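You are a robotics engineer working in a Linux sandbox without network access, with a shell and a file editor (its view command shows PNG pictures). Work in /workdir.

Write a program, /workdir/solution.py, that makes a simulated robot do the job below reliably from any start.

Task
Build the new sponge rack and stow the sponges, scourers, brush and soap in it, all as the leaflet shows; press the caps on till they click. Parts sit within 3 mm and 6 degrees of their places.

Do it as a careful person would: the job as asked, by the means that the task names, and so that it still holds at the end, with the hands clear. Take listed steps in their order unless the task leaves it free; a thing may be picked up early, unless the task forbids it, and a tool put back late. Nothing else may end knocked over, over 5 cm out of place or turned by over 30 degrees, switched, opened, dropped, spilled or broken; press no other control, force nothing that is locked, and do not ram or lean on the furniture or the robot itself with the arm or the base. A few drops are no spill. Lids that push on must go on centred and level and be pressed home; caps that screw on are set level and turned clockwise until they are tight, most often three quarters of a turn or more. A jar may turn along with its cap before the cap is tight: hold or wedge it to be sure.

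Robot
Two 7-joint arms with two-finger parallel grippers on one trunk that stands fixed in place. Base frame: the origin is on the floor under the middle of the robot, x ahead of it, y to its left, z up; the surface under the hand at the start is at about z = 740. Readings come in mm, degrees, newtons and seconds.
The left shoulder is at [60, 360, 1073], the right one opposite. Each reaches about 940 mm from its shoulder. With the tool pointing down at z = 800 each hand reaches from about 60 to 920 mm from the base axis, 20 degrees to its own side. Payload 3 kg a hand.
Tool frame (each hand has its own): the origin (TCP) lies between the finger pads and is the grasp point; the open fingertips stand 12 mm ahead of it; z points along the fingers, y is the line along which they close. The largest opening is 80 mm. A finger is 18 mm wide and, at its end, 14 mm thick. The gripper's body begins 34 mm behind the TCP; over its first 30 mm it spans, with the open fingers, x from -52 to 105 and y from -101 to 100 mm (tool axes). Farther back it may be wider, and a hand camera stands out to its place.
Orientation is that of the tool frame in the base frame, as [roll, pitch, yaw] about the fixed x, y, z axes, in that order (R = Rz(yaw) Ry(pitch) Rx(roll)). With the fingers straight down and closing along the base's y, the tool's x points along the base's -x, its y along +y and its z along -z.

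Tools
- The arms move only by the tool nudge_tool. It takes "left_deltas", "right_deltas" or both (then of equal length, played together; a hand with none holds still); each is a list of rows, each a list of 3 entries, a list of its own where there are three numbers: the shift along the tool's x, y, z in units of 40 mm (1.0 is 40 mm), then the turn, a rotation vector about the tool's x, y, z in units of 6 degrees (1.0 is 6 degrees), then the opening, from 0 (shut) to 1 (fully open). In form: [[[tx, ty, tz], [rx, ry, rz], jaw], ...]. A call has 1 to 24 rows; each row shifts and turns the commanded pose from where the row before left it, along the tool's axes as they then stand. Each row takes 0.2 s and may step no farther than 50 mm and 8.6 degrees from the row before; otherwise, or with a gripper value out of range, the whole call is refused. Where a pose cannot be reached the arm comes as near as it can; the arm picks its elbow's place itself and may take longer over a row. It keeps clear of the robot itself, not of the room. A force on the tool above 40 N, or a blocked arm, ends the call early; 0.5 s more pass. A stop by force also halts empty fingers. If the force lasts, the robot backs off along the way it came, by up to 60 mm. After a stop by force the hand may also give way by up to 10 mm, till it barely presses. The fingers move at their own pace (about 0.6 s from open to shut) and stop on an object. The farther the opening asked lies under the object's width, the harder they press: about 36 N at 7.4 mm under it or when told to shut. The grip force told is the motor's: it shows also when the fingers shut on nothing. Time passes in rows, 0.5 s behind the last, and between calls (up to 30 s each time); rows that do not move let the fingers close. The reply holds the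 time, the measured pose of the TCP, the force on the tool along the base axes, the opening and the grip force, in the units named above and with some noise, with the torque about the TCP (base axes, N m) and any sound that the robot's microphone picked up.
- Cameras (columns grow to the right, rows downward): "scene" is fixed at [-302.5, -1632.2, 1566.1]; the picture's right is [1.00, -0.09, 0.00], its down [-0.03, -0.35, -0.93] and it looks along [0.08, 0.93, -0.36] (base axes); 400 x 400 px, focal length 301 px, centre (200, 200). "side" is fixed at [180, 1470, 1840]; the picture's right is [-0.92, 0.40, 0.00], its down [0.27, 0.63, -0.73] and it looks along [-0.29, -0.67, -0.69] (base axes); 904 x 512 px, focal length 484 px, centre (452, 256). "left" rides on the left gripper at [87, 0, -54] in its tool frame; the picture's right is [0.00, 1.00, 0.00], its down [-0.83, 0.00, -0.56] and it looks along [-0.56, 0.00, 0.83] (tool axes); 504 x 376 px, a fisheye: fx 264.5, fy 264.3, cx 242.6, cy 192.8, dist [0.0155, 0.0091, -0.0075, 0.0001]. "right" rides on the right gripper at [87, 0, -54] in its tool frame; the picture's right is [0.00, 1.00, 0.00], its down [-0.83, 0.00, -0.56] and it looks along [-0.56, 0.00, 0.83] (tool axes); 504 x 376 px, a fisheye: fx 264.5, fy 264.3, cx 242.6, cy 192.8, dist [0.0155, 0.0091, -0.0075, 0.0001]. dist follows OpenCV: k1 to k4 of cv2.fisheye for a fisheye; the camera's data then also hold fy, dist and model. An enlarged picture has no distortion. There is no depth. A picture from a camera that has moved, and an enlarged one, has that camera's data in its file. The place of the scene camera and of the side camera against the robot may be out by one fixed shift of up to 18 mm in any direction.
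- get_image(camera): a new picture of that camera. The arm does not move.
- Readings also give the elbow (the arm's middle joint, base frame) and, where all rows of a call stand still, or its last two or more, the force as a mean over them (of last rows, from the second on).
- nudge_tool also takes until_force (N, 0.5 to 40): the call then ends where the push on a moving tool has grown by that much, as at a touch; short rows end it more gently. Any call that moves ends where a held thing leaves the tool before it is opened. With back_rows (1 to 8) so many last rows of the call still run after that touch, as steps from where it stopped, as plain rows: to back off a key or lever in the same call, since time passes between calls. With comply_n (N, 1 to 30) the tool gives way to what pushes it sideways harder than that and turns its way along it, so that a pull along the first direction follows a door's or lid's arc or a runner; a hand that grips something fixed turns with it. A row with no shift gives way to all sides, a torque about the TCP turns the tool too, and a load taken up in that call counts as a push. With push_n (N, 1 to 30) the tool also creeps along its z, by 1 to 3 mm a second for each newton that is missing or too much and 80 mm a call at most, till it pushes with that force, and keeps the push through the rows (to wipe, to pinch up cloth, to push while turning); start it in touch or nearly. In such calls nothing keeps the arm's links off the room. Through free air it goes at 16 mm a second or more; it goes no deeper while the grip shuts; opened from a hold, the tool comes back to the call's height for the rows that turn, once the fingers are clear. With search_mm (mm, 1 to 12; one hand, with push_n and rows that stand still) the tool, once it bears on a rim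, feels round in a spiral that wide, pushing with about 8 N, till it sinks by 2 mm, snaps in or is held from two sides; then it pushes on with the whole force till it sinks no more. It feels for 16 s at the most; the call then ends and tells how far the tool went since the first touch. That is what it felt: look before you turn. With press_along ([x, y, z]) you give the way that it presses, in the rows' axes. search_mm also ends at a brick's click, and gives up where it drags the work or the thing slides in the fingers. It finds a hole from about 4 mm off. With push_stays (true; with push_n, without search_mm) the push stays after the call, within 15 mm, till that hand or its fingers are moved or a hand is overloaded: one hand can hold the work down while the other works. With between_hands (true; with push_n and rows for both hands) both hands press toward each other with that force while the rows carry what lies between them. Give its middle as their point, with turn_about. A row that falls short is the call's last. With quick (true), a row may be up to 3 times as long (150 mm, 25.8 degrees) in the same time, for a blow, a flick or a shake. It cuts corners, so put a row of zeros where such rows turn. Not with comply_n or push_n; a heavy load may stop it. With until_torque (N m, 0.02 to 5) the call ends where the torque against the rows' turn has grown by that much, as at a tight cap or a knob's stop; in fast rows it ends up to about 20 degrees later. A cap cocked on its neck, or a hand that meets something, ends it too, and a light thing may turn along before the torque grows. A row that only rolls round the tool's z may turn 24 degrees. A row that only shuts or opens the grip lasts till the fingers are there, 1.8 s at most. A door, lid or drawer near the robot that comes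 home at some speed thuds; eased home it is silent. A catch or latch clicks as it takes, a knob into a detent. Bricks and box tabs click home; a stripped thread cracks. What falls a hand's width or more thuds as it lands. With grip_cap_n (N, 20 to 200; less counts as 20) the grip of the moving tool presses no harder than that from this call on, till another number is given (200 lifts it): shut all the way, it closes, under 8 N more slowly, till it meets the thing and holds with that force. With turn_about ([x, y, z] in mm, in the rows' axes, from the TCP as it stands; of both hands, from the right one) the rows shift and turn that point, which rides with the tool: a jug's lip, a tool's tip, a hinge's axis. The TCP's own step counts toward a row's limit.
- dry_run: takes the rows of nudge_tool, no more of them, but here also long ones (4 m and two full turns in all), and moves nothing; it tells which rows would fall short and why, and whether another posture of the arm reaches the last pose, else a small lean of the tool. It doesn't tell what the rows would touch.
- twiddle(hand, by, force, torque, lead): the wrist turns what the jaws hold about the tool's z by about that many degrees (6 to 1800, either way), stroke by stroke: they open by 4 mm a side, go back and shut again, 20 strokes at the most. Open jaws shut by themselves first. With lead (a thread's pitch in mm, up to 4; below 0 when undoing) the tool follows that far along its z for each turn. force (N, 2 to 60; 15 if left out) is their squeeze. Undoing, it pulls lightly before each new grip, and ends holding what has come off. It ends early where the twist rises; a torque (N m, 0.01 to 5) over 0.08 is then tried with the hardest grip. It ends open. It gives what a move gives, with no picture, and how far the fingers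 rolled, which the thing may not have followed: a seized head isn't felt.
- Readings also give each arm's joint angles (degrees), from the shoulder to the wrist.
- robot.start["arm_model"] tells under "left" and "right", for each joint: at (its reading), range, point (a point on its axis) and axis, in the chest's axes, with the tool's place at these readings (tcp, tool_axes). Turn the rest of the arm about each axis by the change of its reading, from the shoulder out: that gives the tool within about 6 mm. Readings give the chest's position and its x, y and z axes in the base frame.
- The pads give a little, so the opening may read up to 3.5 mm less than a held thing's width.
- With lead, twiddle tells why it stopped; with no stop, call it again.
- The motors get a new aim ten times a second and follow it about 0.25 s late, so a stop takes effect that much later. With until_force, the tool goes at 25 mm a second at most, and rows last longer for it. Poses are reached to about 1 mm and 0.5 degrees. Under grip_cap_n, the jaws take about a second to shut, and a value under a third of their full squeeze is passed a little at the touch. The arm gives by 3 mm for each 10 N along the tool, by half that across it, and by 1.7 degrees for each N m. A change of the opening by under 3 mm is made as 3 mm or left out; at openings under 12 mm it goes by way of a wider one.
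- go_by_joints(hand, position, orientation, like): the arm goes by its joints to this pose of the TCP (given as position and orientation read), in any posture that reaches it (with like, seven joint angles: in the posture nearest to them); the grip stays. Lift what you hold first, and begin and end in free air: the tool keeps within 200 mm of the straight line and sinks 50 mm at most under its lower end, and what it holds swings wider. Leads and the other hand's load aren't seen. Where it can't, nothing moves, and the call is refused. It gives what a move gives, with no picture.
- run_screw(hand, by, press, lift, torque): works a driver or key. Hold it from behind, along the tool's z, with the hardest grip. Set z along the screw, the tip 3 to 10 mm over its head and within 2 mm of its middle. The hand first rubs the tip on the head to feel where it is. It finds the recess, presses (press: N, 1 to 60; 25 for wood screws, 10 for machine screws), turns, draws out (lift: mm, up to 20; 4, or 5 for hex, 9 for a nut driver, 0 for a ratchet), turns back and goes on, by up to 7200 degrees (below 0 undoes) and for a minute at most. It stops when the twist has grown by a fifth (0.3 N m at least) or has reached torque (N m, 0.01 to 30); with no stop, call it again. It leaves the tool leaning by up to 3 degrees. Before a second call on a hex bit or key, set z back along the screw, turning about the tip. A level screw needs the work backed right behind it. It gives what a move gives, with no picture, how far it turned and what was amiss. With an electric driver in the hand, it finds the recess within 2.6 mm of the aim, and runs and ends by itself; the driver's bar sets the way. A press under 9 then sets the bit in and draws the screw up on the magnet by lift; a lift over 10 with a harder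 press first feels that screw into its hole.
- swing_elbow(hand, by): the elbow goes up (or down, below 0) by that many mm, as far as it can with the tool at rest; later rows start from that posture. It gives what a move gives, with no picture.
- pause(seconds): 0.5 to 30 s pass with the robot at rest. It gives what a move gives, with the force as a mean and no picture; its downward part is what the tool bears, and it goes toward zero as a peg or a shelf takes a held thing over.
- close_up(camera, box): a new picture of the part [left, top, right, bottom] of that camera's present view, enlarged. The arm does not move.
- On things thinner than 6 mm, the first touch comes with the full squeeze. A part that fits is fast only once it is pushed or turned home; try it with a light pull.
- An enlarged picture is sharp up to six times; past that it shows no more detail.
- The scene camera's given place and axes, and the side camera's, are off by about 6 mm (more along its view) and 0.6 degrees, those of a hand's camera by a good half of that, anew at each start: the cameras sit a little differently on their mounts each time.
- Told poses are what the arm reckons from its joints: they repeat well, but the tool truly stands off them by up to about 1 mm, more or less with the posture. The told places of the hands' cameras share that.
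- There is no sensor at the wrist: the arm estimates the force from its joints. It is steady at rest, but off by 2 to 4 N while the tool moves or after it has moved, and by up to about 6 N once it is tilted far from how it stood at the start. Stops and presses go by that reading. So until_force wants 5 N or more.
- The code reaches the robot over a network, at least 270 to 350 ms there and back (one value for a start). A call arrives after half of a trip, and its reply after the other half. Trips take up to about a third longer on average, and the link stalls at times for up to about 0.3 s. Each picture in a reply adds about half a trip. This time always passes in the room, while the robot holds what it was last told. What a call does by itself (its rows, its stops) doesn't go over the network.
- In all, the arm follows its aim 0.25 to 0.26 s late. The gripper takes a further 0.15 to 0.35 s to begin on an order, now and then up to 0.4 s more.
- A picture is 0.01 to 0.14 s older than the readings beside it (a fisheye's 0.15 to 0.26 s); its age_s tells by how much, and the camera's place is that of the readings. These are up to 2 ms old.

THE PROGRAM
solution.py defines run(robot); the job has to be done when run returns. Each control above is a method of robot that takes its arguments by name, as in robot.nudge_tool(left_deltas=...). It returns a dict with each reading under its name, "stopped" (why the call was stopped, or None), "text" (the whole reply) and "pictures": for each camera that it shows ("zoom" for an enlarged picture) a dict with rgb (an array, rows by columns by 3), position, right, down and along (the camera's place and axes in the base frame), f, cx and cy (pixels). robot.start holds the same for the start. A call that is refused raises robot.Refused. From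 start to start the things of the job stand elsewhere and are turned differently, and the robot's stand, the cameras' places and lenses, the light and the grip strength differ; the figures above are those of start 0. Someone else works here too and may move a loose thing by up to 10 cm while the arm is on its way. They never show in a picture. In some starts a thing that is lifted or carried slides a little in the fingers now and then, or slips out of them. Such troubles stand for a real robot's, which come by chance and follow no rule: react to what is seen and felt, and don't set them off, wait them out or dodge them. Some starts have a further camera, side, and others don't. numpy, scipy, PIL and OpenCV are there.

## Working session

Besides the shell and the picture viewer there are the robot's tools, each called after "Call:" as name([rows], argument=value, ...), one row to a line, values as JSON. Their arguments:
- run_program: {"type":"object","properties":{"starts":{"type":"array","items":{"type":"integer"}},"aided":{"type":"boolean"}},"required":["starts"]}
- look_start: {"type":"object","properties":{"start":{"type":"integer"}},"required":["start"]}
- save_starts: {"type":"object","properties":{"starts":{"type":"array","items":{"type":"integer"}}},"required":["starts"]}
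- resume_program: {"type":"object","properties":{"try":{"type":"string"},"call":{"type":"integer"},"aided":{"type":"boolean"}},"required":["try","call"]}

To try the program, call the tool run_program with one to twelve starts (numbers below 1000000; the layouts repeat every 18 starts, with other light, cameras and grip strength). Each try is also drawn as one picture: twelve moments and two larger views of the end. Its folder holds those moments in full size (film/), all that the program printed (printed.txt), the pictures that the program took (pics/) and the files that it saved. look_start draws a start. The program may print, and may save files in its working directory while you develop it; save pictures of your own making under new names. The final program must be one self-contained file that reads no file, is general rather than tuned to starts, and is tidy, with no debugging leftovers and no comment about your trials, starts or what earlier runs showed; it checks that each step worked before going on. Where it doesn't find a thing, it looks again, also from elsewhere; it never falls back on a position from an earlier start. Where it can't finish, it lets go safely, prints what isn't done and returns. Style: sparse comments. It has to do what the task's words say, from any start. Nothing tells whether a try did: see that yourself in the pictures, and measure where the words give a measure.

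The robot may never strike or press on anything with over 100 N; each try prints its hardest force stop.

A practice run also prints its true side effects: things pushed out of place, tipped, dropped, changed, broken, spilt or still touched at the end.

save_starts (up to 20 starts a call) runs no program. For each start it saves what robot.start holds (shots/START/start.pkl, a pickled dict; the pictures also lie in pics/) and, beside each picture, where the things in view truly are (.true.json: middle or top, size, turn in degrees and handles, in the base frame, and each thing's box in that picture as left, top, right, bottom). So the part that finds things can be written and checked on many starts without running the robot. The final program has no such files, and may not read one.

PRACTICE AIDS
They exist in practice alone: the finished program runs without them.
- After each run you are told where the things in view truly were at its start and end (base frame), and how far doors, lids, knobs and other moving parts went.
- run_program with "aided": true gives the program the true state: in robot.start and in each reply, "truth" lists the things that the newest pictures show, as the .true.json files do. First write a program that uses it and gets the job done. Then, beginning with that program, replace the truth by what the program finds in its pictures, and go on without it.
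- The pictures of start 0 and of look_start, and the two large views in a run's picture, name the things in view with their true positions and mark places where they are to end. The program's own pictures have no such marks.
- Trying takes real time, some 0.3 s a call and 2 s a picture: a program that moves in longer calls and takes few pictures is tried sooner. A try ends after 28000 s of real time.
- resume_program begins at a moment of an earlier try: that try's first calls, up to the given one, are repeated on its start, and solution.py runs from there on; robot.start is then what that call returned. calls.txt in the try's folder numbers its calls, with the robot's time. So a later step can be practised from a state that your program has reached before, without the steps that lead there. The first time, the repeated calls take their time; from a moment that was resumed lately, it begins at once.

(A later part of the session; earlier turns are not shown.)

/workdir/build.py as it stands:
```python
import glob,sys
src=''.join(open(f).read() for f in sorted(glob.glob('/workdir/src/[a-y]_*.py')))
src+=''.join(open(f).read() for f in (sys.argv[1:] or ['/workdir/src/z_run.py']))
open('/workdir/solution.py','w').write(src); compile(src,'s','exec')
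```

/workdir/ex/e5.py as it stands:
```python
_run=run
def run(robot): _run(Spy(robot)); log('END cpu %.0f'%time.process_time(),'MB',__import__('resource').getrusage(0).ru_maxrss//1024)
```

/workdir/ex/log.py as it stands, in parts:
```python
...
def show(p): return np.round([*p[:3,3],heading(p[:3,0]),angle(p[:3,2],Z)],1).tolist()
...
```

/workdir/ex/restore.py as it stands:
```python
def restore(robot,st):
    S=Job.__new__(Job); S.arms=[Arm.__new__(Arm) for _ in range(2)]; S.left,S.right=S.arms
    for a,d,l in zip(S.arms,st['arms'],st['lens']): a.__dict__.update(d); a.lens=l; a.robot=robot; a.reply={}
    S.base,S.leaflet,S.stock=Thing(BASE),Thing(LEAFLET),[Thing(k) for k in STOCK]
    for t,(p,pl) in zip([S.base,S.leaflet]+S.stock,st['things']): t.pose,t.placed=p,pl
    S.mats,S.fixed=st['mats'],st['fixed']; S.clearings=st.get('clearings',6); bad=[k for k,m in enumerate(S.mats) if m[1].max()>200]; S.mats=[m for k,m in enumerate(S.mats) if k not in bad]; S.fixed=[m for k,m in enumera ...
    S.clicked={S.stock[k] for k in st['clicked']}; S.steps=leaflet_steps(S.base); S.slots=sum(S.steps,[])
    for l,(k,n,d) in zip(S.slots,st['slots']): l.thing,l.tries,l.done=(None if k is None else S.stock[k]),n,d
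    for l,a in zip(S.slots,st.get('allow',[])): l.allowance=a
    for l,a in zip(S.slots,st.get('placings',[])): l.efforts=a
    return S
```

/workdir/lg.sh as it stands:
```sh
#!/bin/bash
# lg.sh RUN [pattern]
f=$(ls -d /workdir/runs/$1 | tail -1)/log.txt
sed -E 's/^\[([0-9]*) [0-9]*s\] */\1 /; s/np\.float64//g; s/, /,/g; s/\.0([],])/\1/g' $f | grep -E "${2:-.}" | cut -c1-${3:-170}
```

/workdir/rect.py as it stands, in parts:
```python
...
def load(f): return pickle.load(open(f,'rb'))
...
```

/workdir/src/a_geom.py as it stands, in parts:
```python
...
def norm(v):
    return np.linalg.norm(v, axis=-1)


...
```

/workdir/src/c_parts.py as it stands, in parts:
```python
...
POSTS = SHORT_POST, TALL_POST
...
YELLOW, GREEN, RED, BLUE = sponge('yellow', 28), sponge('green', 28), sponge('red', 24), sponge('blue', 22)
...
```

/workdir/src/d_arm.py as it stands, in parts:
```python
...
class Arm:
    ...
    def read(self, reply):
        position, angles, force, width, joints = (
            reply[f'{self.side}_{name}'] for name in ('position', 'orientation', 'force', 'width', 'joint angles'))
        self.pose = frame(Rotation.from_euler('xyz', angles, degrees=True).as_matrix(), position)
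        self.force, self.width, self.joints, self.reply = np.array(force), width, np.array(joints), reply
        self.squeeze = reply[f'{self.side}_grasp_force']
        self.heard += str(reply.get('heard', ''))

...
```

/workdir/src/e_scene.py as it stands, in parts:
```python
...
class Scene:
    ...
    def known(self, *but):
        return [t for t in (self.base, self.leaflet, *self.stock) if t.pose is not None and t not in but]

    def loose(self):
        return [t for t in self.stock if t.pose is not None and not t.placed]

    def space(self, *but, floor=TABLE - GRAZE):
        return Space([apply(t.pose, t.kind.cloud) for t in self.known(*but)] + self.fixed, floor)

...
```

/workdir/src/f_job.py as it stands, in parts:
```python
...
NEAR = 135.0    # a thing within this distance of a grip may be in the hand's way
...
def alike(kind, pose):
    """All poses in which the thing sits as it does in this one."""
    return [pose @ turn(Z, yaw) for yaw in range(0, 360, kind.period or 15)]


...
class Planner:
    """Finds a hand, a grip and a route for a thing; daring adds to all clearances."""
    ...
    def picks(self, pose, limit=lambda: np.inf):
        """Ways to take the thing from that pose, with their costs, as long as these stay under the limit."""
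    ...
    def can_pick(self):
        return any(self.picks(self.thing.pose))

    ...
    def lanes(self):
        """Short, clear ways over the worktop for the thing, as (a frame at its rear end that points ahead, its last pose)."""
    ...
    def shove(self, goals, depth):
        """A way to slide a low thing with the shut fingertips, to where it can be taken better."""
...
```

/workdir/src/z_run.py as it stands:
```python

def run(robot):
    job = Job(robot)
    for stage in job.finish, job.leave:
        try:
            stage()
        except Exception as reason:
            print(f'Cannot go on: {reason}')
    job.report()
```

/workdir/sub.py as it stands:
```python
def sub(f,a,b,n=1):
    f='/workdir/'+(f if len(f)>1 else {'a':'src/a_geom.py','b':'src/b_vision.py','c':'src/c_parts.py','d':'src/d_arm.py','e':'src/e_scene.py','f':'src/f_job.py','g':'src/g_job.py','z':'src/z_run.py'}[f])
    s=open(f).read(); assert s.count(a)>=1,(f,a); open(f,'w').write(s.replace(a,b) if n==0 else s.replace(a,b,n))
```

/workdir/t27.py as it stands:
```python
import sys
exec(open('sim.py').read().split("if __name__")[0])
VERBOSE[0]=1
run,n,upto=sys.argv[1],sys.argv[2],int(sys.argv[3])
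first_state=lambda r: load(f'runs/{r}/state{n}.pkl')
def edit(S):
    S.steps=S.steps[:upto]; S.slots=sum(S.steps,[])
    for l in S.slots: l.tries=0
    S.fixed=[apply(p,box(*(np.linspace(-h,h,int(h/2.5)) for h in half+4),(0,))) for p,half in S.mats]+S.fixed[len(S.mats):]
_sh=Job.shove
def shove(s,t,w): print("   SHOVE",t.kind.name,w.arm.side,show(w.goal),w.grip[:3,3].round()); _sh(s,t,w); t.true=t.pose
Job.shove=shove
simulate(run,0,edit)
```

```bash
cd /workdir && cat > p.py <<'EOF'
from sub import sub
sub('f',"(-34, 12))])","(-34, 10))])")
sub('f',"jaws) > -2","jaws) > 0")
EOF
python p.py; cat sim.py | head -70
```

```text
"""Kinematic dry run of the job from a saved first state: python sim.py RUN [seed]"""
exec(open('dev.py').read()); exec(open('ex/restore.py').read())
import re,types
def first_state(run): return load(min(glob.glob(f'runs/{run}/state*.pkl'),key=lambda f:int(re.findall(r'state(\d+)',f)[0])))
VERBOSE=[0]; RNG=[np.random.default_rng(0)]; JOB=[None]; N=dict(look=0,call=0,unw=0)
def send(s,poses,**o):
    s.reply={'stopped':None}
    N['call']+=(len(poses)+23)//24
    for p in poses:
        j=s.reach(p,s.joints)
        if j is None: j=s.reach(p,s.joints,30)
        if j is None: print('   (ik fails)',show(p))
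        else: s.joints=j
        s.aim=p; s.pose=p.copy()
    return True
Arm.send=send
def grip(s,opening,force=200):
    if s.squeeze>5 and opening<s.width: return
    s.jaw=opening; s.width=opening; s.squeeze=0; w=getattr(s,'want',None)
    if w and opening<w: s.width=w-.3; s.squeeze=30
    s.want=None
    for a in JOB[0].arms: a.want=None
Arm.grip=grip
def rejoin(s,g): s.joints=s.posture(g); s.aim=g; s.pose=g.copy(); N['unw']+=1
Arm.rejoin=rejoin
def look(s,*a,**k): N['look']+=1; return types.SimpleNamespace(eye=(s.pose@CAMERA)[:3,3])
Arm.look=look
def refine(s,thing,views,*a,**k):
    if not hasattr(thing,'true'): thing.true=thing.pose
    return shift(*RNG[0].normal(0,[.4,.4,.6]))@thing.true@turn(Z,RNG[0].normal(0,.15)),1
Scene.refine=refine
def fit(shape,pose,*a,**k):
    for arm in JOB[0].arms: arm.want=getattr(JOB[0],'width',None)
    return pose,1
Job.check_grip=lambda s,*a:None
def glance(s,*p):
    near=[t for t in s.loose() if min(norm((t.centre-q)[:2]) for q in p)<200+t.kind.size]
    if near: s.overview(*near[0].centre[:2],sharp=False)
Scene.glance=glance
_pick=Job.pick
def pick(s,thing,way,views):
    s.width=way.width; _pick(s,thing,way,views); T=thing.pose@way.grip; P=way.goal@way.grip
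    line='%s %s %s slant %.0f->%.0f open +%d room %.1f/%.1f'%(thing.kind.name,way.arm.side,'' if way.final else 'DETOUR',angle(T[:3,2],-Z),angle(P[:3,2],-Z),way.opening-way.width,s.space(thing).room(T,way.opening),s.space(thing).room(P,way.parting))+' part +%d grip %s'%(way.parting-way.width,way.grip[:3,3].round().tolist())
    if VERBOSE[0] or not way.final: print('  ',line)
Job.pick=pick
_rel=Job.release
def release(s,arm,*a):
    if s.hold:
        g=s.hold.way.goal; k=s.hold.thing.kind
        if tilt(g)>100: g=flat(*apply(g,k.middle)[:2],MAT,heading(g[:3,2])+90)@k.tipped(90)
        s.hold.thing.true=s.hold.thing.pose=g
    _rel(s,arm,*a)
Job.release=release
_feel=Arm.feel
def feel(s,goal,force=7,stride=3):
    if force>=18: s.heard+='snap'
    return _feel(s,goal,force,stride)
Arm.feel=feel
def simulate(run,seed=0,edit=None):
    RNG[0]=np.random.default_rng(seed); S=JOB[0]=restore(None,first_state(run)); t=time.time(); N.update(look=0,call=0,unw=0)
    if edit: edit(S)
    try: S.work(); S.doubt(); S.work(); S.leave(); print(run,'ok',N,'%.0fs'%(time.time()-t)); return True
    except Trouble as e: print(run,'FAILED',e,[l.kind.name for l in S.slots if not l.done]); return False
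if __name__=='__main__':
    VERBOSE[0]='-v' in sys.argv
    for pat in sys.argv[1:]:
        for r in sorted(glob.glob('runs/'+pat)):
            if glob.glob(r+'/state*'): simulate(r[5:])
```

```bash
cd /workdir && sed -i 's/^Job.check_grip=lambda s,\*a:None/Job.check_grip=lambda s,*a:None\nprominence=lambda *a:1/' sim.py && python build.py ex/log.py src/z_run.py ex/e5.py && (timeout 550 python -u sim.py -v 025_start48 > /tmp/s1.txt 2>&1 & timeout 550 python -u t27.py 025_start47 536 9 > /tmp/s2.txt 2>&1; wait; cat /tmp/s1.txt /tmp/s2.txt)
```

```text
   drip pan left  slant 20->20 open +8 room 2.1/2.9 part +6 grip [21.0, -41.0, 17.0]
   short post left  slant 0->0 open +20 room 11.4/10.0 part +6 grip [-0.0, -0.0, 42.0]
   short post left  slant 0->0 open +13 room 10.0/10.0 part +6 grip [-0.0, 0.0, 42.0]
   sponge basket left  slant 0->0 open +20 room 16.1/25.0 part +6 grip [0.0, 0.0, 25.0]
   yellow sponge right  slant 20->20 open +13 room 7.7/1.6 part +6 grip [1.0, -0.0, 25.0]
   red sponge right  slant 0->0 open +20 room 5.8/0.7 part +6 grip [0.0, -0.0, 21.0]
   green sponge right  slant 20->20 open +20 room 7.3/8.0 part +6 grip [-1.0, -0.0, 25.0]
   blue sponge right  slant 0->0 open +13 room 7.0/5.0 part +6 grip [-0.0, 0.0, 19.0]
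   tall post left  slant 0->0 open +20 room 25.0/25.0 part +6 grip [-0.0, -0.0, 79.0]
   tall post left  slant 0->0 open +20 room 25.0/25.0 part +6 grip [-0.0, 0.0, 79.0]
   brush basket left  slant 0->0 open +20 room 16.0/25.0 part +6 grip [0.0, -0.0, 25.0]
   cap left  slant 0->90 open +8 room 1.1/3.9 part +6 grip [0.0, 3.0, 11.0]
   cap left  slant 0->0 open +8 room 2.3/4.0 part +6 grip [0.0, 0.0, 14.0]
   scourer left  slant 0->0 open +20 room 9.7/4.0 part +6 grip [-0.0, 0.0, 26.0]
   scourer left  slant 0->0 open +8 room 3.5/4.8 part +6 grip [-0.0, -0.0, 26.0]
   brush left  slant 4->15 open +20 room 25.0/8.8 part +6 grip [1.0, -0.0, 51.0]
   soap left  slant 0->0 open +28 room 12.9/25.0 part +30 grip [-0.0, 0.0, 88.0]
025_start48 ok {'look': 169, 'call': 392, 'unw': 10} 105s
no hand can bring the yellow sponge to its place; trying again
no hand can bring the yellow sponge to its place; trying again
no hand can bring the yellow sponge to its place; trying again
no hand can bring the yellow sponge to its place; trying again
025_start47 FAILED the yellow sponge will not go into its place ['yellow sponge', 'red sponge', 'green sponge', 'blue sponge', 'tall post', 'tall post', 'brush basket', 'cap', 'cap', 'scourer', 'scourer', 'brush', 'soap']
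```

```bash
cd /workdir && cat > t37.py <<'EOF'
exec(open('sim.py').read().split("if __name__")[0])
S=JOB[0]=restore(None,load('runs/025_start47/state536.pkl'))
for t in S.known(): print(t.kind.name,show(t.pose),t.placed)
print([(show(p),h) for p,h in S.mats])
slot=next(l for l in S.slots if l.kind is YELLOW); t=slot.thing
goals=alike(slot.kind,slot.goal)
near=[o for o in S.loose() if o is not t and o.kind not in POSTS and norm((o.centre-t.centre)[:2])<NEAR+o.kind.size]
print([o.kind.name for o in near])
for sp in (None,S.space(t,*near)):
    P=Planner(S,t,S.left,sp); print('can',P.can_pick())
    for lane,goal in P.lanes(): print(show(lane),show(goal),any(P.picks(goal)))
    print(P.shove(goals,0))
EOF
python t37.py
```

```text
base [618.7, 208.7, 737.9, -84.9, 0.0] False
leaflet [737.0, 147.2, 737.4, -92.5, 0.0] False
sponge basket [618.7, 209.2, 771.3, -84.9, 0.0] True
brush basket [473.0, 571.0, 750.3, 177.4, 0.0] False
yellow sponge [684.8, 50.4, 748.6, 96.5, 0.0] False
green sponge [589.8, -169.6, 749.8, 88.7, 0.0] False
red sponge [499.9, -170.2, 748.9, 91.6, 0.0] False
blue sponge [589.7, -50.2, 749.1, 86.1, 0.0] False
brush [417.1, -259.3, 743.2, -4.4, 14.1] False
soap [774.4, -121.4, 738.7, -91.9, 0.0] False
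cap [515.6, -48.7, 749.3, 3.6, 0.0] False
cap [414.4, -0.8, 749.2, 1.0, 0.0] False
scourer [677.0, -24.4, 747.3, 0.0, 0.0] False
scourer [676.9, -109.8, 748.1, 0.0, 0.0] False
drip pan [619.4, 207.0, 745.5, -85.0, 0.0] True
tall post [492.5, 102.4, 748.3, 1.9, 0.0] False
tall post [499.0, 312.9, 747.9, -1.0, 0.0] False
short post [629.8, 74.8, 745.1, 3.2, 0.0] True
short post [605.7, 341.9, 745.9, 4.6, 0.0] True
[([450.0, 209.3, 750.0, 88.3, 0.0], array([150.52996826,  74.26542664])), ([537.7, 511.3, 750.0, 2.1, 0.0], array([158.96505737, 125.17342377])), ([554.0, -110.0, 750.0, 90.0, 0.0], array([130., 158.]))]
['blue sponge', 'scourer']
can False
None
can False
[679.9, 93.7, 748.6, -83.5, 0.0] [689.3, 10.7, 748.6, 96.5, 0.0] False
[679.9, 93.7, 748.6, -83.5, 0.0] [691.6, -9.2, 748.6, 96.5, 0.0] False
[679.9, 93.7, 748.6, -83.5, 0.0] [693.8, -29.1, 748.6, 96.5, 0.0] False
None
```

Call:
run_program(starts=[28,66,18,20,25,26,27,31], aided=true)

```text
start 28: the program ran to its end; ended at 2257 s after 984 calls; force stops 0; side effects: none; picture: runs/026_start28/film.png
truly, at the start (base frame, mm): rack base middle [512.0, 246.0, 753.0], turned -91.0 degrees; drip pan middle [311.0, 224.0, 758.0], turned -95.0 degrees; sponge basket middle [439.0, 490.0, 765.0], turned -2.0 degrees; brush basket middle [440.0, 648.0, 765.0], turned -6.0 degrees; short post middle [406.0, 295.0, 786.0], turned -90.0 degrees; tall post middle [406.0, 355.0, 804.0], turned -90.0 degrees; short post middle [406.0, 205.0, 786.0], turned -90.0 degrees; tall post middle [406.0, 145.0, 804.0], turned -90.0 degrees; yellow dish sponge middle [400.0, 0.0, 764.0], turned -87.0 degrees; green dish sponge middle [490.0, -120.0, 764.0], turned -92.0 degrees; red dish sponge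 middle [400.0, -120.0, 762.0], turned -88.0 degrees; blue dish sponge middle [490.0, 0.0, 761.0], turned -93.0 degrees; soap dispenser middle [577.0, -150.0, 801.0], turned -90.0 degrees; pot brush middle [300.0, -211.0, 773.0], turned -126.0 degrees; wire scourer middle [650.0, -2.0, 757.0], turned 173.0 degrees; wire scourer middle [631.0, -81.0, 761.0], turned -165.0 degrees
truly, at the end (base frame, mm): rack base middle [512.0, 246.0, 753.0], turned -91.0 degrees; drip pan middle [513.0, 247.0, 755.0], turned 89.0 degrees; sponge basket middle [512.0, 246.0, 786.0], turned 89.0 degrees; brush basket middle [512.0, 246.0, 884.0], turned -91.0 degrees; short post middle [515.0, 380.0, 783.0], turned -80.0 degrees; tall post middle [515.0, 380.0, 855.0], turned -93.0 degrees; short post middle [508.0, 113.0, 783.0], turned -92.0 degrees; tall post middle [509.0, 112.0, 855.0], turned -93.0 degrees; yellow dish sponge middle [513.0, 304.0, 788.0], turned -91.0 degrees; green dish sponge middle [513.0, 302.0, 816.0], turned -91.0 degrees; red dish sponge middle [510.0, 187.0, 786.0], turned -91.0 degrees; blue dish sponge middle [510.0, 188.0, 809.0], turned -91.0 degrees; soap dispenser middle [515.0, 333.0, 923.0], turned -90.0 degrees; pot brush middle [512.0, 274.0, 900.0], turned -37.0 degrees; wire scourer middle [511.0, 217.0, 889.0], turned 172.0 degrees; wire scourer middle [510.0, 158.0, 889.0], turned -79.0 degrees
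The rack is built and filled.

start 66: the program ran to its end; ended at 2474 s after 1058 calls; force stops 0; side effects: none; picture: runs/026_start66/film.png
truly, at the start (base frame, mm): rack base middle [506.0, 303.0, 753.0], turned -90.0 degrees; drip pan middle [332.0, 300.0, 758.0], turned -90.0 degrees; sponge basket middle [439.0, 553.0, 765.0], turned -6.0 degrees; brush basket middle [421.0, 718.0, 765.0], turned 173.0 degrees; short post middle [406.0, 345.0, 786.0], turned -90.0 degrees; tall post middle [406.0, 405.0, 804.0], turned -90.0 degrees; short post middle [406.0, 255.0, 786.0], turned -90.0 degrees; tall post middle [406.0, 195.0, 804.0], turned -90.0 degrees; yellow dish sponge middle [315.0, -116.0, 764.0], turned -178.0 degrees; green dish sponge middle [490.0, -70.0, 764.0], turned -92.0 degrees; red dish sponge middle [400.0, -70.0, 762.0], turned -88.0 degrees; blue dish sponge middle [490.0, 50.0, 761.0], turned -93.0 degrees; soap dispenser middle [595.0, 100.0, 801.0], turned 16.0 degrees; pot brush middle [277.0, -30.0, 773.0], turned 121.0 degrees; wire scourer middle [658.0, 2.0, 757.0], turned 48.0 degrees; wire scourer middle [635.0, -89.0, 761.0], turned -121.0 degrees
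truly, at the end (base frame, mm): rack base middle [506.0, 303.0, 753.0], turned -90.0 degrees; drip pan middle [505.0, 302.0, 755.0], turned -90.0 degrees; sponge basket middle [506.0, 303.0, 786.0], turned -90.0 degrees; brush basket middle [506.0, 303.0, 884.0], turned 90.0 degrees; short post middle [506.0, 437.0, 783.0], turned -90.0 degrees; tall post middle [505.0, 437.0, 855.0], turned -89.0 degrees; short post middle [506.0, 169.0, 783.0], turned -90.0 degrees; tall post middle [506.0, 169.0, 855.0], turned -89.0 degrees; yellow dish sponge middle [505.0, 362.0, 788.0], turned -91.0 degrees; green dish sponge middle [506.0, 361.0, 816.0], turned -90.0 degrees; red dish sponge middle [506.0, 245.0, 786.0], turned -90.0 degrees; blue dish sponge middle [505.0, 246.0, 809.0], turned -90.0 degrees; soap dispenser middle [506.0, 389.0, 923.0], turned -89.0 degrees; pot brush middle [507.0, 332.0, 900.0], turned 12.0 degrees; wire scourer middle [505.0, 215.0, 889.0], turned 61.0 degrees; wire scourer middle [506.0, 275.0, 889.0], turned -65.0 degrees
The rack is built and filled.

start 18: the program ran to its end; ended at 2366 s after 1042 calls; force stops 0; side effects: none; picture: runs/026_start18/film.png
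truly, at the start (base frame, mm): rack base middle [569.0, 144.0, 753.0], turned -86.0 degrees; drip pan middle [357.0, 83.0, 758.0], turned 89.0 degrees; sponge basket middle [481.0, 395.0, 765.0], turned -3.0 degrees; brush basket middle [458.0, 589.0, 764.0], turned -164.0 degrees; short post middle [456.0, 195.0, 786.0], turned -90.0 degrees; tall post middle [456.0, 255.0, 804.0], turned -90.0 degrees; short post middle [456.0, 105.0, 786.0], turned -90.0 degrees; tall post middle [456.0, 45.0, 804.0], turned -90.0 degrees; yellow dish sponge middle [450.0, -100.0, 764.0], turned -87.0 degrees; green dish sponge middle [540.0, -220.0, 764.0], turned -92.0 degrees; red dish sponge middle [450.0, -220.0, 762.0], turned -88.0 degrees; blue dish sponge middle [540.0, -100.0, 761.0], turned -93.0 degrees; soap dispenser middle [688.0, -190.0, 791.0], turned 93.0 degrees; pot brush middle [326.0, -251.0, 773.0], turned 157.0 degrees; wire scourer middle [622.0, -66.0, 767.0], turned -147.0 degrees; wire scourer middle [715.0, -111.0, 757.0], turned -147.0 degrees
truly, at the end (base frame, mm): rack base middle [569.0, 144.0, 753.0], turned -86.0 degrees; drip pan middle [570.0, 143.0, 755.0], turned -86.0 degrees; sponge basket middle [569.0, 144.0, 786.0], turned -86.0 degrees; brush basket middle [569.0, 144.0, 884.0], turned -86.0 degrees; short post middle [560.0, 278.0, 783.0], turned -84.0 degrees; tall post middle [561.0, 277.0, 855.0], turned -92.0 degrees; short post middle [578.0, 10.0, 783.0], turned -87.0 degrees; tall post middle [578.0, 10.0, 855.0], turned -84.0 degrees; yellow dish sponge middle [566.0, 201.0, 788.0], turned -86.0 degrees; green dish sponge middle [566.0, 200.0, 816.0], turned -86.0 degrees; red dish sponge middle [572.0, 86.0, 786.0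], turned -87.0 degrees; blue dish sponge middle [573.0, 87.0, 809.0], turned -86.0 degrees; soap dispenser middle [565.0, 231.0, 923.0], turned -85.0 degrees; pot brush middle [568.0, 172.0, 900.0], turned 130.0 degrees; wire scourer middle [571.0, 115.0, 889.0], turned -146.0 degrees; wire scourer middle [574.0, 56.0, 889.0], turned -88.0 degrees
the left arm stands badly for carrying the drip pan; trying again
the left arm stands badly for carrying the drip pan; trying again
The rack is built and filled.

start 20: the program ran to its end; ended at 2278 s after 1005 calls; force stops 0; side effects: none; picture: runs/026_start20/film.png
truly, at the start (base frame, mm): rack base middle [576.0, 143.0, 753.0], turned -92.0 degrees; drip pan middle [382.0, 150.0, 758.0], turned -90.0 degrees; sponge basket middle [479.0, 429.0, 765.0], turned 167.0 degrees; brush basket middle [507.0, 592.0, 764.0], turned 2.0 degrees; short post middle [456.0, 195.0, 786.0], turned -90.0 degrees; tall post middle [456.0, 255.0, 804.0], turned -90.0 degrees; short post middle [456.0, 105.0, 786.0], turned -90.0 degrees; tall post middle [456.0, 45.0, 804.0], turned -90.0 degrees; yellow dish sponge middle [450.0, -100.0, 764.0], turned -87.0 degrees; green dish sponge middle [518.0, -205.0, 764.0], turned 33.0 degrees; red dish sponge middle [347.0, -153.0, 762.0], turned -172.0 degrees; blue dish sponge middle [540.0, -100.0, 761.0], turned -93.0 degrees; soap dispenser middle [705.0, -202.0, 791.0], turned -19.0 degrees; pot brush middle [323.0, -266.0, 773.0], turned 117.0 degrees; wire scourer middle [636.0, -84.0, 767.0], turned 89.0 degrees; wire scourer middle [625.0, -234.0, 767.0], turned 125.0 degrees
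truly, at the end (base frame, mm): rack base middle [576.0, 143.0, 753.0], turned -92.0 degrees; drip pan middle [576.0, 142.0, 755.0], turned 88.0 degrees; sponge basket middle [576.0, 143.0, 786.0], turned 88.0 degrees; brush basket middle [576.0, 142.0, 884.0], turned 88.0 degrees; short post middle [582.0, 276.0, 783.0], turned -90.0 degrees; tall post middle [582.0, 276.0, 855.0], turned -93.0 degrees; short post middle [571.0, 9.0, 783.0], turned -87.0 degrees; tall post middle [571.0, 9.0, 855.0], turned -92.0 degrees; yellow dish sponge middle [580.0, 200.0, 788.0], turned -93.0 degrees; green dish sponge middle [579.0, 201.0, 816.0], turned 87.0 degrees; red dish sponge middle [574.0, 85.0, 786.0], turned 88.0 degrees; blue dish sponge middle [574.0, 86.0, 809.0], turned -92.0 degrees; soap dispenser middle [580.0, 230.0, 923.0], turned -93.0 degrees; pot brush middle [578.0, 171.0, 900.0], turned 84.0 degrees; wire scourer middle [575.0, 112.0, 889.0], turned 87.0 degrees; wire scourer middle [572.0, 55.0, 889.0], turned -180.0 degrees
the left arm stands badly for carrying the drip pan; trying again
the left arm stands badly for carrying the drip pan; trying again
The rack is built and filled.

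start 25: the program ran to its end; ended at 2541 s after 1113 calls; force stops 0; side effects: none; picture: runs/026_start25/film.png
truly, at the start (base frame, mm): rack base middle [575.0, 150.0, 753.0], turned -90.0 degrees; drip pan middle [373.0, 137.0, 758.0], turned -89.0 degrees; sponge basket middle [501.0, 374.0, 765.0], turned -2.0 degrees; brush basket middle [513.0, 595.0, 764.0], turned -39.0 degrees; short post middle [446.0, 183.0, 786.0], turned -89.0 degrees; tall post middle [445.0, 243.0, 804.0], turned -89.0 degrees; short post middle [447.0, 93.0, 786.0], turned -89.0 degrees; tall post middle [448.0, 33.0, 804.0], turned -89.0 degrees; yellow dish sponge middle [450.0, -100.0, 764.0], turned -87.0 degrees; green dish sponge middle [553.0, -305.0, 762.0], turned 84.0 degrees; red dish sponge middle [450.0, -220.0, 762.0], turned -88.0 degrees; blue dish sponge middle [554.0, -153.0, 761.0], turned 90.0 degrees; soap dispenser middle [698.0, -139.0, 791.0], turned -139.0 degrees; pot brush middle [358.0, -218.0, 778.0], turned 101.0 degrees; wire scourer middle [718.0, -253.0, 757.0], turned 133.0 degrees; wire scourer middle [627.0, -160.0, 767.0], turned -90.0 degrees
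truly, at the end (base frame, mm): rack base middle [575.0, 150.0, 753.0], turned -90.0 degrees; drip pan middle [575.0, 150.0, 755.0], turned -90.0 degrees; sponge basket middle [575.0, 150.0, 786.0], turned -90.0 degrees; brush basket middle [575.0, 150.0, 884.0], turned -90.0 degrees; short post middle [575.0, 284.0, 783.0], turned -94.0 degrees; tall post middle [575.0, 284.0, 855.0], turned -89.0 degrees; short post middle [575.0, 17.0, 783.0], turned -87.0 degrees; tall post middle [575.0, 17.0, 855.0], turned -90.0 degrees; yellow dish sponge middle [575.0, 206.0, 788.0], turned -89.0 degrees; green dish sponge middle [575.0, 207.0, 816.0], turned 90.0 degrees; red dish sponge middle [575.0, 92.0, 786.0], turned -90.0 degrees; blue dish sponge middle [575.0, 91.0, 809.0], turned 90.0 degrees; soap dispenser middle [576.0, 237.0, 923.0], turned -90.0 degrees; pot brush middle [575.0, 179.0, 900.0], turned 76.0 degrees; wire scourer middle [574.0, 63.0, 889.0], turned 166.0 degrees; wire scourer middle [575.0, 121.0, 889.0], turned -30.0 degrees
the left arm was stopped: stopped in row 7 (left hand): the held thing left the tool; the commanded pose is now the measured one; trying again
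Not done: the cap sits off its place

start 26: the program ran to its end; ended at 2780 s after 1227 calls; force stops 0; side effects: none; picture: runs/026_start26/film.png
truly, at the start (base frame, mm): rack base middle [525.0, 200.0, 753.0], turned -90.0 degrees; drip pan middle [332.0, 200.0, 758.0], turned -90.0 degrees; sponge basket middle [460.0, 443.0, 765.0], turned 1.0 degrees; brush basket middle [475.0, 640.0, 764.0], turned 157.0 degrees; short post middle [406.0, 245.0, 786.0], turned -90.0 degrees; tall post middle [406.0, 305.0, 804.0], turned -90.0 degrees; short post middle [406.0, 155.0, 786.0], turned -90.0 degrees; tall post middle [406.0, 95.0, 804.0], turned -90.0 degrees; yellow dish sponge middle [400.0, -50.0, 764.0], turned -87.0 degrees; green dish sponge middle [490.0, -170.0, 764.0], turned -92.0 degrees; red dish sponge middle [413.0, -261.0, 759.0], turned -94.0 degrees; blue dish sponge middle [490.0, -50.0, 761.0], turned -93.0 degrees; soap dispenser middle [658.0, -60.0, 791.0], turned 111.0 degrees; pot brush middle [419.0, -139.0, 778.0], turned -128.0 degrees; wire scourer middle [663.0, -178.0, 757.0], turned -21.0 degrees; wire scourer middle [577.0, -110.0, 767.0], turned -90.0 degrees
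truly, at the end (base frame, mm): rack base middle [525.0, 200.0, 753.0], turned -90.0 degrees; drip pan middle [525.0, 199.0, 755.0], turned -90.0 degrees; sponge basket middle [526.0, 200.0, 786.0], turned 90.0 degrees; brush basket middle [526.0, 199.0, 884.0], turned 90.0 degrees; short post middle [525.0, 334.0, 783.0], turned -87.0 degrees; tall post middle [526.0, 334.0, 855.0], turned -92.0 degrees; short post middle [525.0, 66.0, 783.0], turned -90.0 degrees; tall post middle [525.0, 65.0, 855.0], turned -92.0 degrees; yellow dish sponge middle [526.0, 257.0, 788.0], turned -90.0 degrees; green dish sponge middle [526.0, 257.0, 816.0], turned -90.0 degrees; red dish sponge middle [524.0, 141.0, 786.0], turned -91.0 degrees; blue dish sponge middle [527.0, 142.0, 809.0], turned -90.0 degrees; soap dispenser middle [525.0, 287.0, 923.0], turned -87.0 degrees; pot brush middle [526.0, 227.0, 900.0], turned -127.0 degrees; wire scourer middle [527.0, 114.0, 889.0], turned 23.0 degrees; wire scourer middle [526.0, 172.0, 889.0], turned -34.0 degrees
the left arm was stopped: stopped in row 3 (left hand): the held thing left the tool; the commanded pose is now the measured one; trying again
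the cap does not go down into its place; trying again
The rack is built and filled.

start 27: the program ran to its end; ended at 2433 s after 1066 calls; force stops 0; side effects: none; picture: runs/026_start27/film.png
truly, at the start (base frame, mm): rack base middle [511.0, 214.0, 753.0], turned -90.0 degrees; drip pan middle [330.0, 215.0, 758.0], turned -91.0 degrees; sponge basket middle [452.0, 472.0, 765.0], turned -1.0 degrees; brush basket middle [455.0, 596.0, 765.0], turned -1.0 degrees; short post middle [405.0, 260.0, 786.0], turned -91.0 degrees; tall post middle [405.0, 320.0, 804.0], turned -91.0 degrees; short post middle [404.0, 170.0, 786.0], turned -91.0 degrees; tall post middle [404.0, 110.0, 804.0], turned -91.0 degrees; yellow dish sponge middle [400.0, -50.0, 764.0], turned -87.0 degrees; green dish sponge middle [490.0, -170.0, 764.0], turned -92.0 degrees; red dish sponge middle [400.0, -170.0, 762.0], turned -88.0 degrees; blue dish sponge middle [490.0, -50.0, 761.0], turned -93.0 degrees; soap dispenser middle [651.0, -113.0, 791.0], turned -149.0 degrees; pot brush middle [327.0, -144.0, 778.0], turned -124.0 degrees; wire scourer middle [669.0, -203.0, 757.0], turned -103.0 degrees; wire scourer middle [577.0, -110.0, 767.0], turned -90.0 degrees
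truly, at the end (base frame, mm): rack base middle [511.0, 214.0, 753.0], turned -90.0 degrees; drip pan middle [512.0, 215.0, 755.0], turned 90.0 degrees; sponge basket middle [512.0, 213.0, 786.0], turned -90.0 degrees; brush basket middle [512.0, 214.0, 884.0], turned -90.0 degrees; short post middle [511.0, 348.0, 783.0], turned -80.0 degrees; tall post middle [511.0, 348.0, 855.0], turned -95.0 degrees; short post middle [512.0, 79.0, 783.0], turned -87.0 degrees; tall post middle [513.0, 79.0, 855.0], turned -90.0 degrees; yellow dish sponge middle [511.0, 270.0, 788.0], turned -90.0 degrees; green dish sponge middle [512.0, 271.0, 816.0], turned -90.0 degrees; red dish sponge middle [513.0, 155.0, 786.0], turned -90.0 degrees; blue dish sponge middle [512.0, 155.0, 809.0], turned -90.0 degrees; soap dispenser middle [512.0, 301.0, 923.0], turned -89.0 degrees; pot brush middle [511.0, 242.0, 900.0], turned -125.0 degrees; wire scourer middle [513.0, 128.0, 889.0], turned -91.0 degrees; wire scourer middle [512.0, 185.0, 889.0], turned -150.0 degrees
the fingers do not get down to the yellow sponge; trying again
The rack is built and filled.

start 31: the program ran to its end; ended at 2325 s after 1002 calls; force stops 0; side effects: none; picture: runs/026_start31/film.png
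truly, at the start (base frame, mm): rack base middle [630.0, 113.0, 753.0], turned -89.0 degrees; drip pan middle [433.0, 109.0, 758.0], turned -92.0 degrees; sponge basket middle [570.0, 348.0, 765.0], turned 0.0 degrees; brush basket middle [596.0, 538.0, 765.0], turned 36.0 degrees; short post middle [508.0, 152.0, 786.0], turned -92.0 degrees; tall post middle [510.0, 212.0, 804.0], turned -92.0 degrees; short post middle [505.0, 62.0, 786.0], turned -92.0 degrees; tall post middle [503.0, 2.0, 804.0], turned -92.0 degrees; yellow dish sponge middle [475.0, -172.0, 764.0], turned 159.0 degrees; green dish sponge middle [590.0, -270.0, 764.0], turned -92.0 degrees; red dish sponge middle [435.0, -274.0, 762.0], turned -174.0 degrees; blue dish sponge middle [590.0, -150.0, 761.0], turned -93.0 degrees; soap dispenser middle [743.0, -153.0, 791.0], turned 120.0 degrees; pot brush middle [376.0, -202.0, 773.0], turned 150.0 degrees; wire scourer middle [672.0, -226.0, 767.0], turned -94.0 degrees; wire scourer middle [750.0, -300.0, 757.0], turned 147.0 degrees
truly, at the end (base frame, mm): rack base middle [630.0, 113.0, 753.0], turned -89.0 degrees; drip pan middle [630.0, 113.0, 755.0], turned 91.0 degrees; sponge basket middle [630.0, 113.0, 786.0], turned -89.0 degrees; brush basket middle [630.0, 113.0, 884.0], turned 91.0 degrees; short post middle [627.0, 247.0, 783.0], turned -91.0 degrees; tall post middle [627.0, 247.0, 855.0], turned -92.0 degrees; short post middle [633.0, -21.0, 783.0], turned -92.0 degrees; tall post middle [633.0, -21.0, 855.0], turned -91.0 degrees; yellow dish sponge middle [628.0, 170.0, 788.0], turned 91.0 degrees; green dish sponge middle [628.0, 170.0, 816.0], turned -89.0 degrees; red dish sponge middle [631.0, 53.0, 786.0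], turned 91.0 degrees; blue dish sponge middle [631.0, 54.0, 809.0], turned -89.0 degrees; soap dispenser middle [628.0, 200.0, 923.0], turned -89.0 degrees; pot brush middle [629.0, 141.0, 900.0], turned 123.0 degrees; wire scourer middle [631.0, 84.0, 889.0], turned -28.0 degrees; wire scourer middle [632.0, 25.0, 889.0], turned -149.0 degrees
no clear way for the right arm; trying again
The rack is built and filled.
```

```bash
cd /workdir; for s in 25 26; do echo == $s; ./lg.sh 026_start$s 'TROUB|MISS|SEARCH|SLID|left the tool|PRESSED|DETOUR|SITS cap|heard' 170; done
```

```text
== 25
441 left in row 1 (left hand): the held thing left the tool; the commanded pose i  [450.3,-218.6,774.8] [-0.4,3.1,3.9] 34.6
442 left in row 3 (left hand): the held thing left the tool; the commanded pose i  [450.5,-219.5,778.1] [1,2.5,0.3] 30.7
445 grip SLID red sponge [0.96] best 0.96 [0.1,0.2,-4.4] [0.3,0.2,-0.1] f184
485 right in row 3 (right hand): the held thing left the tool; the commanded pose   [554.4,-309.9,776.3] [-1.1,-0.5,0.5] 28.7
492 grip SLID green sponge [0.5] best 0.50 [-0.1,-1.5,-0.3] [-3.1,0.1,-0] f201
503 MISS green sponge [-0,2.2] 0.2 0.3
564 left in row 2 (left hand): the held thing left the tool; the commanded pose i  [553.5,-152.7,771.7] [-0.4,-0.7,-0.7] 31.4
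567 grip SLID blue sponge [0.96] best 0.96 [0.2,0.3,-3.6] [0.6,-0.1,-0.2] f227
688 left in row 7 (left hand): the held thing left the tool; the commanded pose i  [570.9,476.5,856.7] [0.9,0.1,-0.2] 0.0
688 TROUBLE in advance the left arm was stopped: stopped in row 7 (left hand): the held thing left the tool; the commanded pose is now the measured one
690 SEARCH brush basket
807 SITS cap [-0.6,-0.3] 3.1 0.0
815 left in row 12 (left hand): the force on the tool changed by as much as was a {'heard': 'snap'} [574.7,283.9,931.7] [0.6,0.9,0.6] 0.0
818 PRESSED True
859 SITS cap [-0.3,-0.2] 2.1 0.0
863 right in row 12 (right hand): the force on the tool changed by as much as was  {'heard': 'snap'} [575.1,16.6,932.6] [-0.3,-1.1,2.3] 0.0
866 PRESSED True
940 MISS scourer [0.8,2.2] 1.3 0.4
1011 MISS brush [-2.2,-0.1] 0.5 0.0
1086 MISS cap [1.5,-0.4] 4.0 0.0
1090 SITS cap [0.7,0.1] 1.5 0.0
== 26
423 left in row 3 (left hand): the held thing left the tool; the commanded pose i  [399.7,-48.4,776.2] [-1.1,0.1,-2.4] 34.0
467 left in row 2 (left hand): the held thing left the tool; the commanded pose i  [414,-264.2,773.5] [-1.3,0.6,-2.8] 28.1
468 left in row 3 (left hand): the held thing left the tool; the commanded pose i  [414.3,-264.3,773.9] [-1,0.2,-2.6] 33.7
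471 grip SLID red sponge [0.93] best 0.93 [0.2,0.8,-3] [0.4,-0,-0] f195
570 MISS blue sponge [1.1,1.3] 0.4 0.8
594 left in row 2 (left hand): the held thing left the tool; the commanded pose i  [527.1,143.9,824.5] [0.5,-0.1,-2.5] 28.9
595 left in row 3 (left hand): the held thing left the tool; the commanded pose i  [527.2,144,824.4] [0.2,0.5,-2.3] 28.5
596 left in row 3 (left hand): the held thing left the tool; the commanded pose i  [527.2,144,824.4] [0.3,0.4,-2.2] 31.4
598 left in row 3 (left hand): the held thing left the tool; the commanded pose i  [526.8,143.9,848] [-2.3,-0.8,-2.5] 28.5
598 TROUBLE in pick the left arm was stopped: stopped in row 3 (left hand): the held thing left the tool; the commanded pose is now the measured one
645 MISS blue sponge [-1.5,-1.3] 0.3 0.2
826 grip SLID cap [1.] best 1.00 [0.2,-1.8,-5.7] [-2.4,-0,-0.1] f332
833 grip SLID cap [0.69] best 0.69 [0.1,-0.1,0.7] [-13.1,-7.5,-0] f334
852 TROUBLE in advance the cap does not go down into its place
894 SITS cap [-0.4,-0.8] 2.2 0.0
898 left in row 12 (left hand): the force on the tool changed by as much as was a {'heard': 'snap'} [527.1,333,932.2] [-1.7,0.7,-0.4] 0.0
901 PRESSED True
938 SITS cap [-0.7,0.4] 2.6 0.0
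942 left in row 11 (left hand): the force on the tool changed by as much as was a {'heard': 'snap'} [526.5,66,932.2] [-1.2,-0.5,-2] 0.0
945 PRESSED True
986 MISS scourer [-1.2,-3.9] 0.8 0.2
1130 MISS soap [1.9,0.1] 0.1 0.4
1167 SITS cap [-1.7,-1] 1.4 0.0
1172 SITS cap [-0.9,-0.7] 1.3 0.0
1186 MISS brush [-1.8,-1.6] 1.4 0.0
```

```bash
cd /workdir && for s in 28 66 18 20 27 31; do echo == $s; ./lg.sh 026_start$s 'TROUB|MISS|SEARCH|left the tool|PRESSED|DETOUR|SITS cap' 150; done; grep -h 'refine scourer' runs/026_start28/log.txt runs/026_start66/log.txt | cut -c1-120
```

```text
== 28
391 left in row 2 (left hand): the held thing left the tool; the commanded pose i  [399.8,0.1,776] [-0.5,0.6,1] 33.2
392 left in row 3 (left hand): the held thing left the tool; the commanded pose i  [399.9,-0.2,776.5] [-0.5,0.4,1.1] 30.7
433 left in row 3 (left hand): the held thing left the tool; the commanded pose i  [400.6,-118.4,773.6] [-1.7,1.9,1.8] 33.5
434 left in row 2 (left hand): the held thing left the tool; the commanded pose i  [400.5,-118.3,773.4] [-1.9,2,1.5] 28.8
519 left in row 3 (left hand): the held thing left the tool; the commanded pose i  [489.9,0.6,772.5] [-0.2,0.7,1.8] 44.0
520 left in row 3 (left hand): the held thing left the tool; the commanded pose i  [489.7,0.6,772.3] [0.3,0.2,1] 34.4
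521 left in row 3 (left hand): the held thing left the tool; the commanded pose i  [489.7,0.6,772.5] [0.4,0.3,1.1] 35.6
522 left in row 2 (left hand): the held thing left the tool; the commanded pose i  [489.8,0.5,775] [-0.1,1,-0.5] 29.1
523 left in row 3 (left hand): the held thing left the tool; the commanded pose i  [489.9,0.5,775.1] [-0.1,0.9,-0.2] 36.0
707 SITS cap [0.6,-0.5] 2.6 0.0
714 PRESSED True
757 SITS cap [-0.3,-0.7] 2.2 0.0
764 PRESSED True
800 MISS scourer [0,4.2] 0.9 0.3
957 MISS cap [1.5,0.1] 3.8 0.0
962 SITS cap [1.1,1.2] 1.1 0.0
== 66
234 MISS drip pan [0.9,1.4] 6.1 4.3
515 left in row 3 (left hand): the held thing left the tool; the commanded pose i  [490.7,-69.9,775.6] [0,0.5,3.3] 35.3
736 SITS cap [-0.7,0.5] 2.0 0.0
743 PRESSED True
784 SITS cap [-0.4,-0.2] 2.7 0.0
791 PRESSED True
839 plan scourer right DETOUR slant 33->30 yaw 2->14 grip [-3,-3,24] open 64 50 goal [468.8,40.8,752.6,-30,0] 1.3s
872 MISS scourer [1.3,2.2] 0.8 0.3
907 MISS scourer [-1.6,-1.3] 0.6 0.2
1035 SITS cap [-0.1,-0.1] 0.3 0.0
1039 SITS cap [-0.1,-0.1] 0.6 0.0
== 18
213 TROUBLE in pick the left arm stands badly for carrying the drip pan
234 TROUBLE in pick the left arm stands badly for carrying the drip pan
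725 SITS cap [-0.3,0.1] 1.9 0.0
739 PRESSED True
786 SITS cap [-0.2,-0.4] 1.3 0.0
793 PRESSED True
866 MISS scourer [-1.9,0.3] 0.7 0.3
978 MISS soap [-1.7,-0.2] 0.6 0.9
1015 SITS cap [-0.4,0] 1.1 0.0
1021 SITS cap [0.6,1] 0.2 0.0
== 20
212 TROUBLE in pick the left arm stands badly for carrying the drip pan
229 TROUBLE in pick the left arm stands badly for carrying the drip pan
719 SITS cap [-0.3,0.7] 1.5 0.0
731 PRESSED True
778 SITS cap [-0.1,-1.7] 1.5 0.0
785 PRESSED True
857 MISS scourer [-1.7,-2.2] 0.7 0.3
978 SITS cap [-0.9,0] 1.2 0.0
984 SITS cap [1,0.5] 0.6 0.0
== 27
444 MISS yellow sponge [1,-2.4] 0.4 0.9
462 TROUBLE in pick the fingers do not get down to the yellow sponge
469 MISS yellow sponge [1.5,-1.4] 0.9 0.2
511 MISS yellow sponge [0.9,2.5] 0.3 0.3
826 SITS cap [0,1.1] 2.7 0.0
833 PRESSED True
870 SITS cap [0.1,-0.1] 2.5 0.0
877 PRESSED True
1041 SITS cap [1.1,0.1] 2.6 0.0
1046 SITS cap [0.2,-0] 1.1 0.0
== 31
701 SITS cap [-0.2,-0.5] 2.3 0.0
710 PRESSED True
716 plan cap right DETOUR slant 30->40 yaw 43->90 grip [0,4,4] open 29 27 goal [524.4,-191.1,765.7,0,110] 11.5s
725 plan cap right DETOUR slant 30->40 yaw 44->90 grip [0,4,4] open 29 27 goal [524.4,-191.1,765.7,0,110] 11.3s
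788 SITS cap [-0.3,-0.4] 1.5 0.0
795 PRESSED True
927 TROUBLE in advance no clear way for the right arm
976 SITS cap [0.2,-0] 1.9 0.0
980 SITS cap [0.3,1.4] 1.4 0.0
[160 386s]  refine scourer [630.8, -81.9, 742.2, -2.0, 0.0] 0.89 [0.0, 0.3, -1.2] f10
[164 398s]  refine scourer [650.1, -2.6, 738.6, -0.3, 0.0] 0.85 [0.3, 0.3, -2.4] f11
[775 1804s]  refine scourer [621.0, -81.8, 746.9, -16.4, 41.8] 0.90 [1.6, 0.8, 0.4] f300
[779 1816s]  refine scourer [620.3, -81.2, 748.0, -16.4, 41.8] 0.98 [-0.7, 0.6, 1.1] f301
[779 1816s]  refine scourer [620.5, -81.4, 747.7, -16.4, 41.8] 0.92 [0.2, -0.2, -0.3] f302
[800 1854s]  refine scourer [509.8, 162.6, 872.0, 73.2, 0.3] 0.88 [-0.5, 3.8, -2.0] f306
[811 1877s]  refine scourer [509.8, 162.8, 872.0, 73.2, 0.3] 0.87 [-0.0, 0.1, -0.0] f309
[815 1885s]  refine scourer [508.7, 163.1, 872.0, 73.2, 0.3] 0.93 [-1.1, 0.3, -0.0] f310
[815 1885s]  refine scourer [509.3, 163.1, 871.7, 73.2, 0.3] 0.89 [0.6, -0.0, -0.3] f311
[836 1919s]  refine scourer [509.5, 157.4, 871.1, 73.6, 0.1] 0.87 [-0.2, 0.0, -0.6] f315
[846 1942s]  refine scourer [650.2, -1.8, 738.4, -1.0, 0.0] 0.94 [0.1, 0.8, -0.2] f319
[850 1954s]  refine scourer [649.7, -2.4, 739.1, -1.0, 0.0] 0.94 [-0.6, -0.5, 0.8] f320
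[850 1954s]  refine scourer [649.8, -2.0, 738.8, -1.0, 0.0] 0.93 [0.2, 0.4, -0.3] f321
[871 1992s]  refine scourer [512.1, 215.6, 870.7, -1.5, 0.2] 0.88 [1.1, -0.8, -0.0] f325
[967 2209s]  refine scourer [510.6, 158.2, 870.5, 73.6, 0.1] 0.92 [1.0, 0.8, -0.6] f346
[972 2223s]  refine scourer [511.6, 216.8, 870.3, -1.5, 0.2] 0.91 [-0.4, 1.1, -0.4] f347
[150 370s]  refine scourer [657.7, 1.6, 739.1, 1.5, 0.0] 0.95 [0.5, 1.0, 0.3] f10
[154 381s]  refine scourer [621.3, -89.9, 750.0, -20.9, 55.9] 0.96 [4.4, 1.7, -0.8] f11
[806 1926s]  refine scourer [619.6, -89.4, 751.2, -62.0, 62.7] 0.93 [-0.7, 0.7, -0.6] f319
[811 1939s]  refine scourer [657.6, 1.7, 738.4, -0.2, 0.0] 0.88 [-0.1, 0.1, -0.7] f320
[815 1952s]  refine scourer [657.2, 2.8, 737.8, -0.2, 0.0] 0.95 [-0.5, 1.1, -0.6] f321
[815 1952s]  refine scourer [657.4, 2.1, 738.5, -0.2, 0.0] 0.89 [0.3, -0.7, 0.7] f322
[837 1990s]  refine scourer [505.0, 215.5, 870.8, 14.6, 0.1] 0.93 [-0.3, -0.4, 0.2] f326
[847 2019s]  refine scourer [621.3, -86.8, 750.8, -75.0, 54.7] 0.87 [0.4, 0.1, 1.6] f330
[851 2029s]  refine scourer [620.7, -87.2, 750.3, -75.0, 54.7] 0.92 [-0.6, -0.4, -0.5] f331
[851 2029s]  refine scourer [621.0, -87.0, 750.7, -75.0, 54.7] 0.88 [0.4, 0.2, 0.4] f332
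[872 2068s]  refine scourer [507.2, 276.3, 871.0, 14.7, 0.3] 0.86 [1.0, 1.8, -4.2] f336
[882 2093s]  refine scourer [507.4, 276.8, 869.8, 14.7, 0.3] 0.90 [0.2, 0.6, -1.2] f339
[886 2100s]  refine scourer [506.6, 276.5, 870.5, 14.7, 0.3] 0.82 [-0.8, -0.3, 0.7] f340
[886 2100s]  refine scourer [507.2, 276.7, 870.2, 14.7, 0.3] 0.87 [0.6, 0.2, -0.4] f341
[907 2135s]  refine scourer [504.4, 272.9, 871.2, 15.1, 0.2] 0.86 [-1.0, -1.1, 0.2] f345
[917 2160s]  refine scourer [504.4, 272.9, 870.7, 15.1, 0.2] 0.89 [0.1, -0.1, -0.5] f348
[921 2169s]  refine scourer [503.8, 272.8, 871.6, 15.1, 0.2] 0.78 [-0.6, -0.1, 0.9] f349
[921 2169s]  refine scourer [504.2, 272.9, 871.0, 15.1, 0.2] 0.85 [0.4, 0.2, -0.6] f350
[942 2203s]  refine scourer [505.6, 274.7, 870.6, 14.8, 0.4] 0.86 [-0.6, 0.2, -1.3] f354
[1043 2435s]  refine scourer [505.1, 215.6, 871.2, 14.6, 0.1] 0.93 [0.1, 0.1, 0.3] f376
[1048 2450s]  refine scourer [506.4, 274.5, 871.6, 14.8, 0.4] 0.90 [0.7, -0.2, 1.0] f377
```

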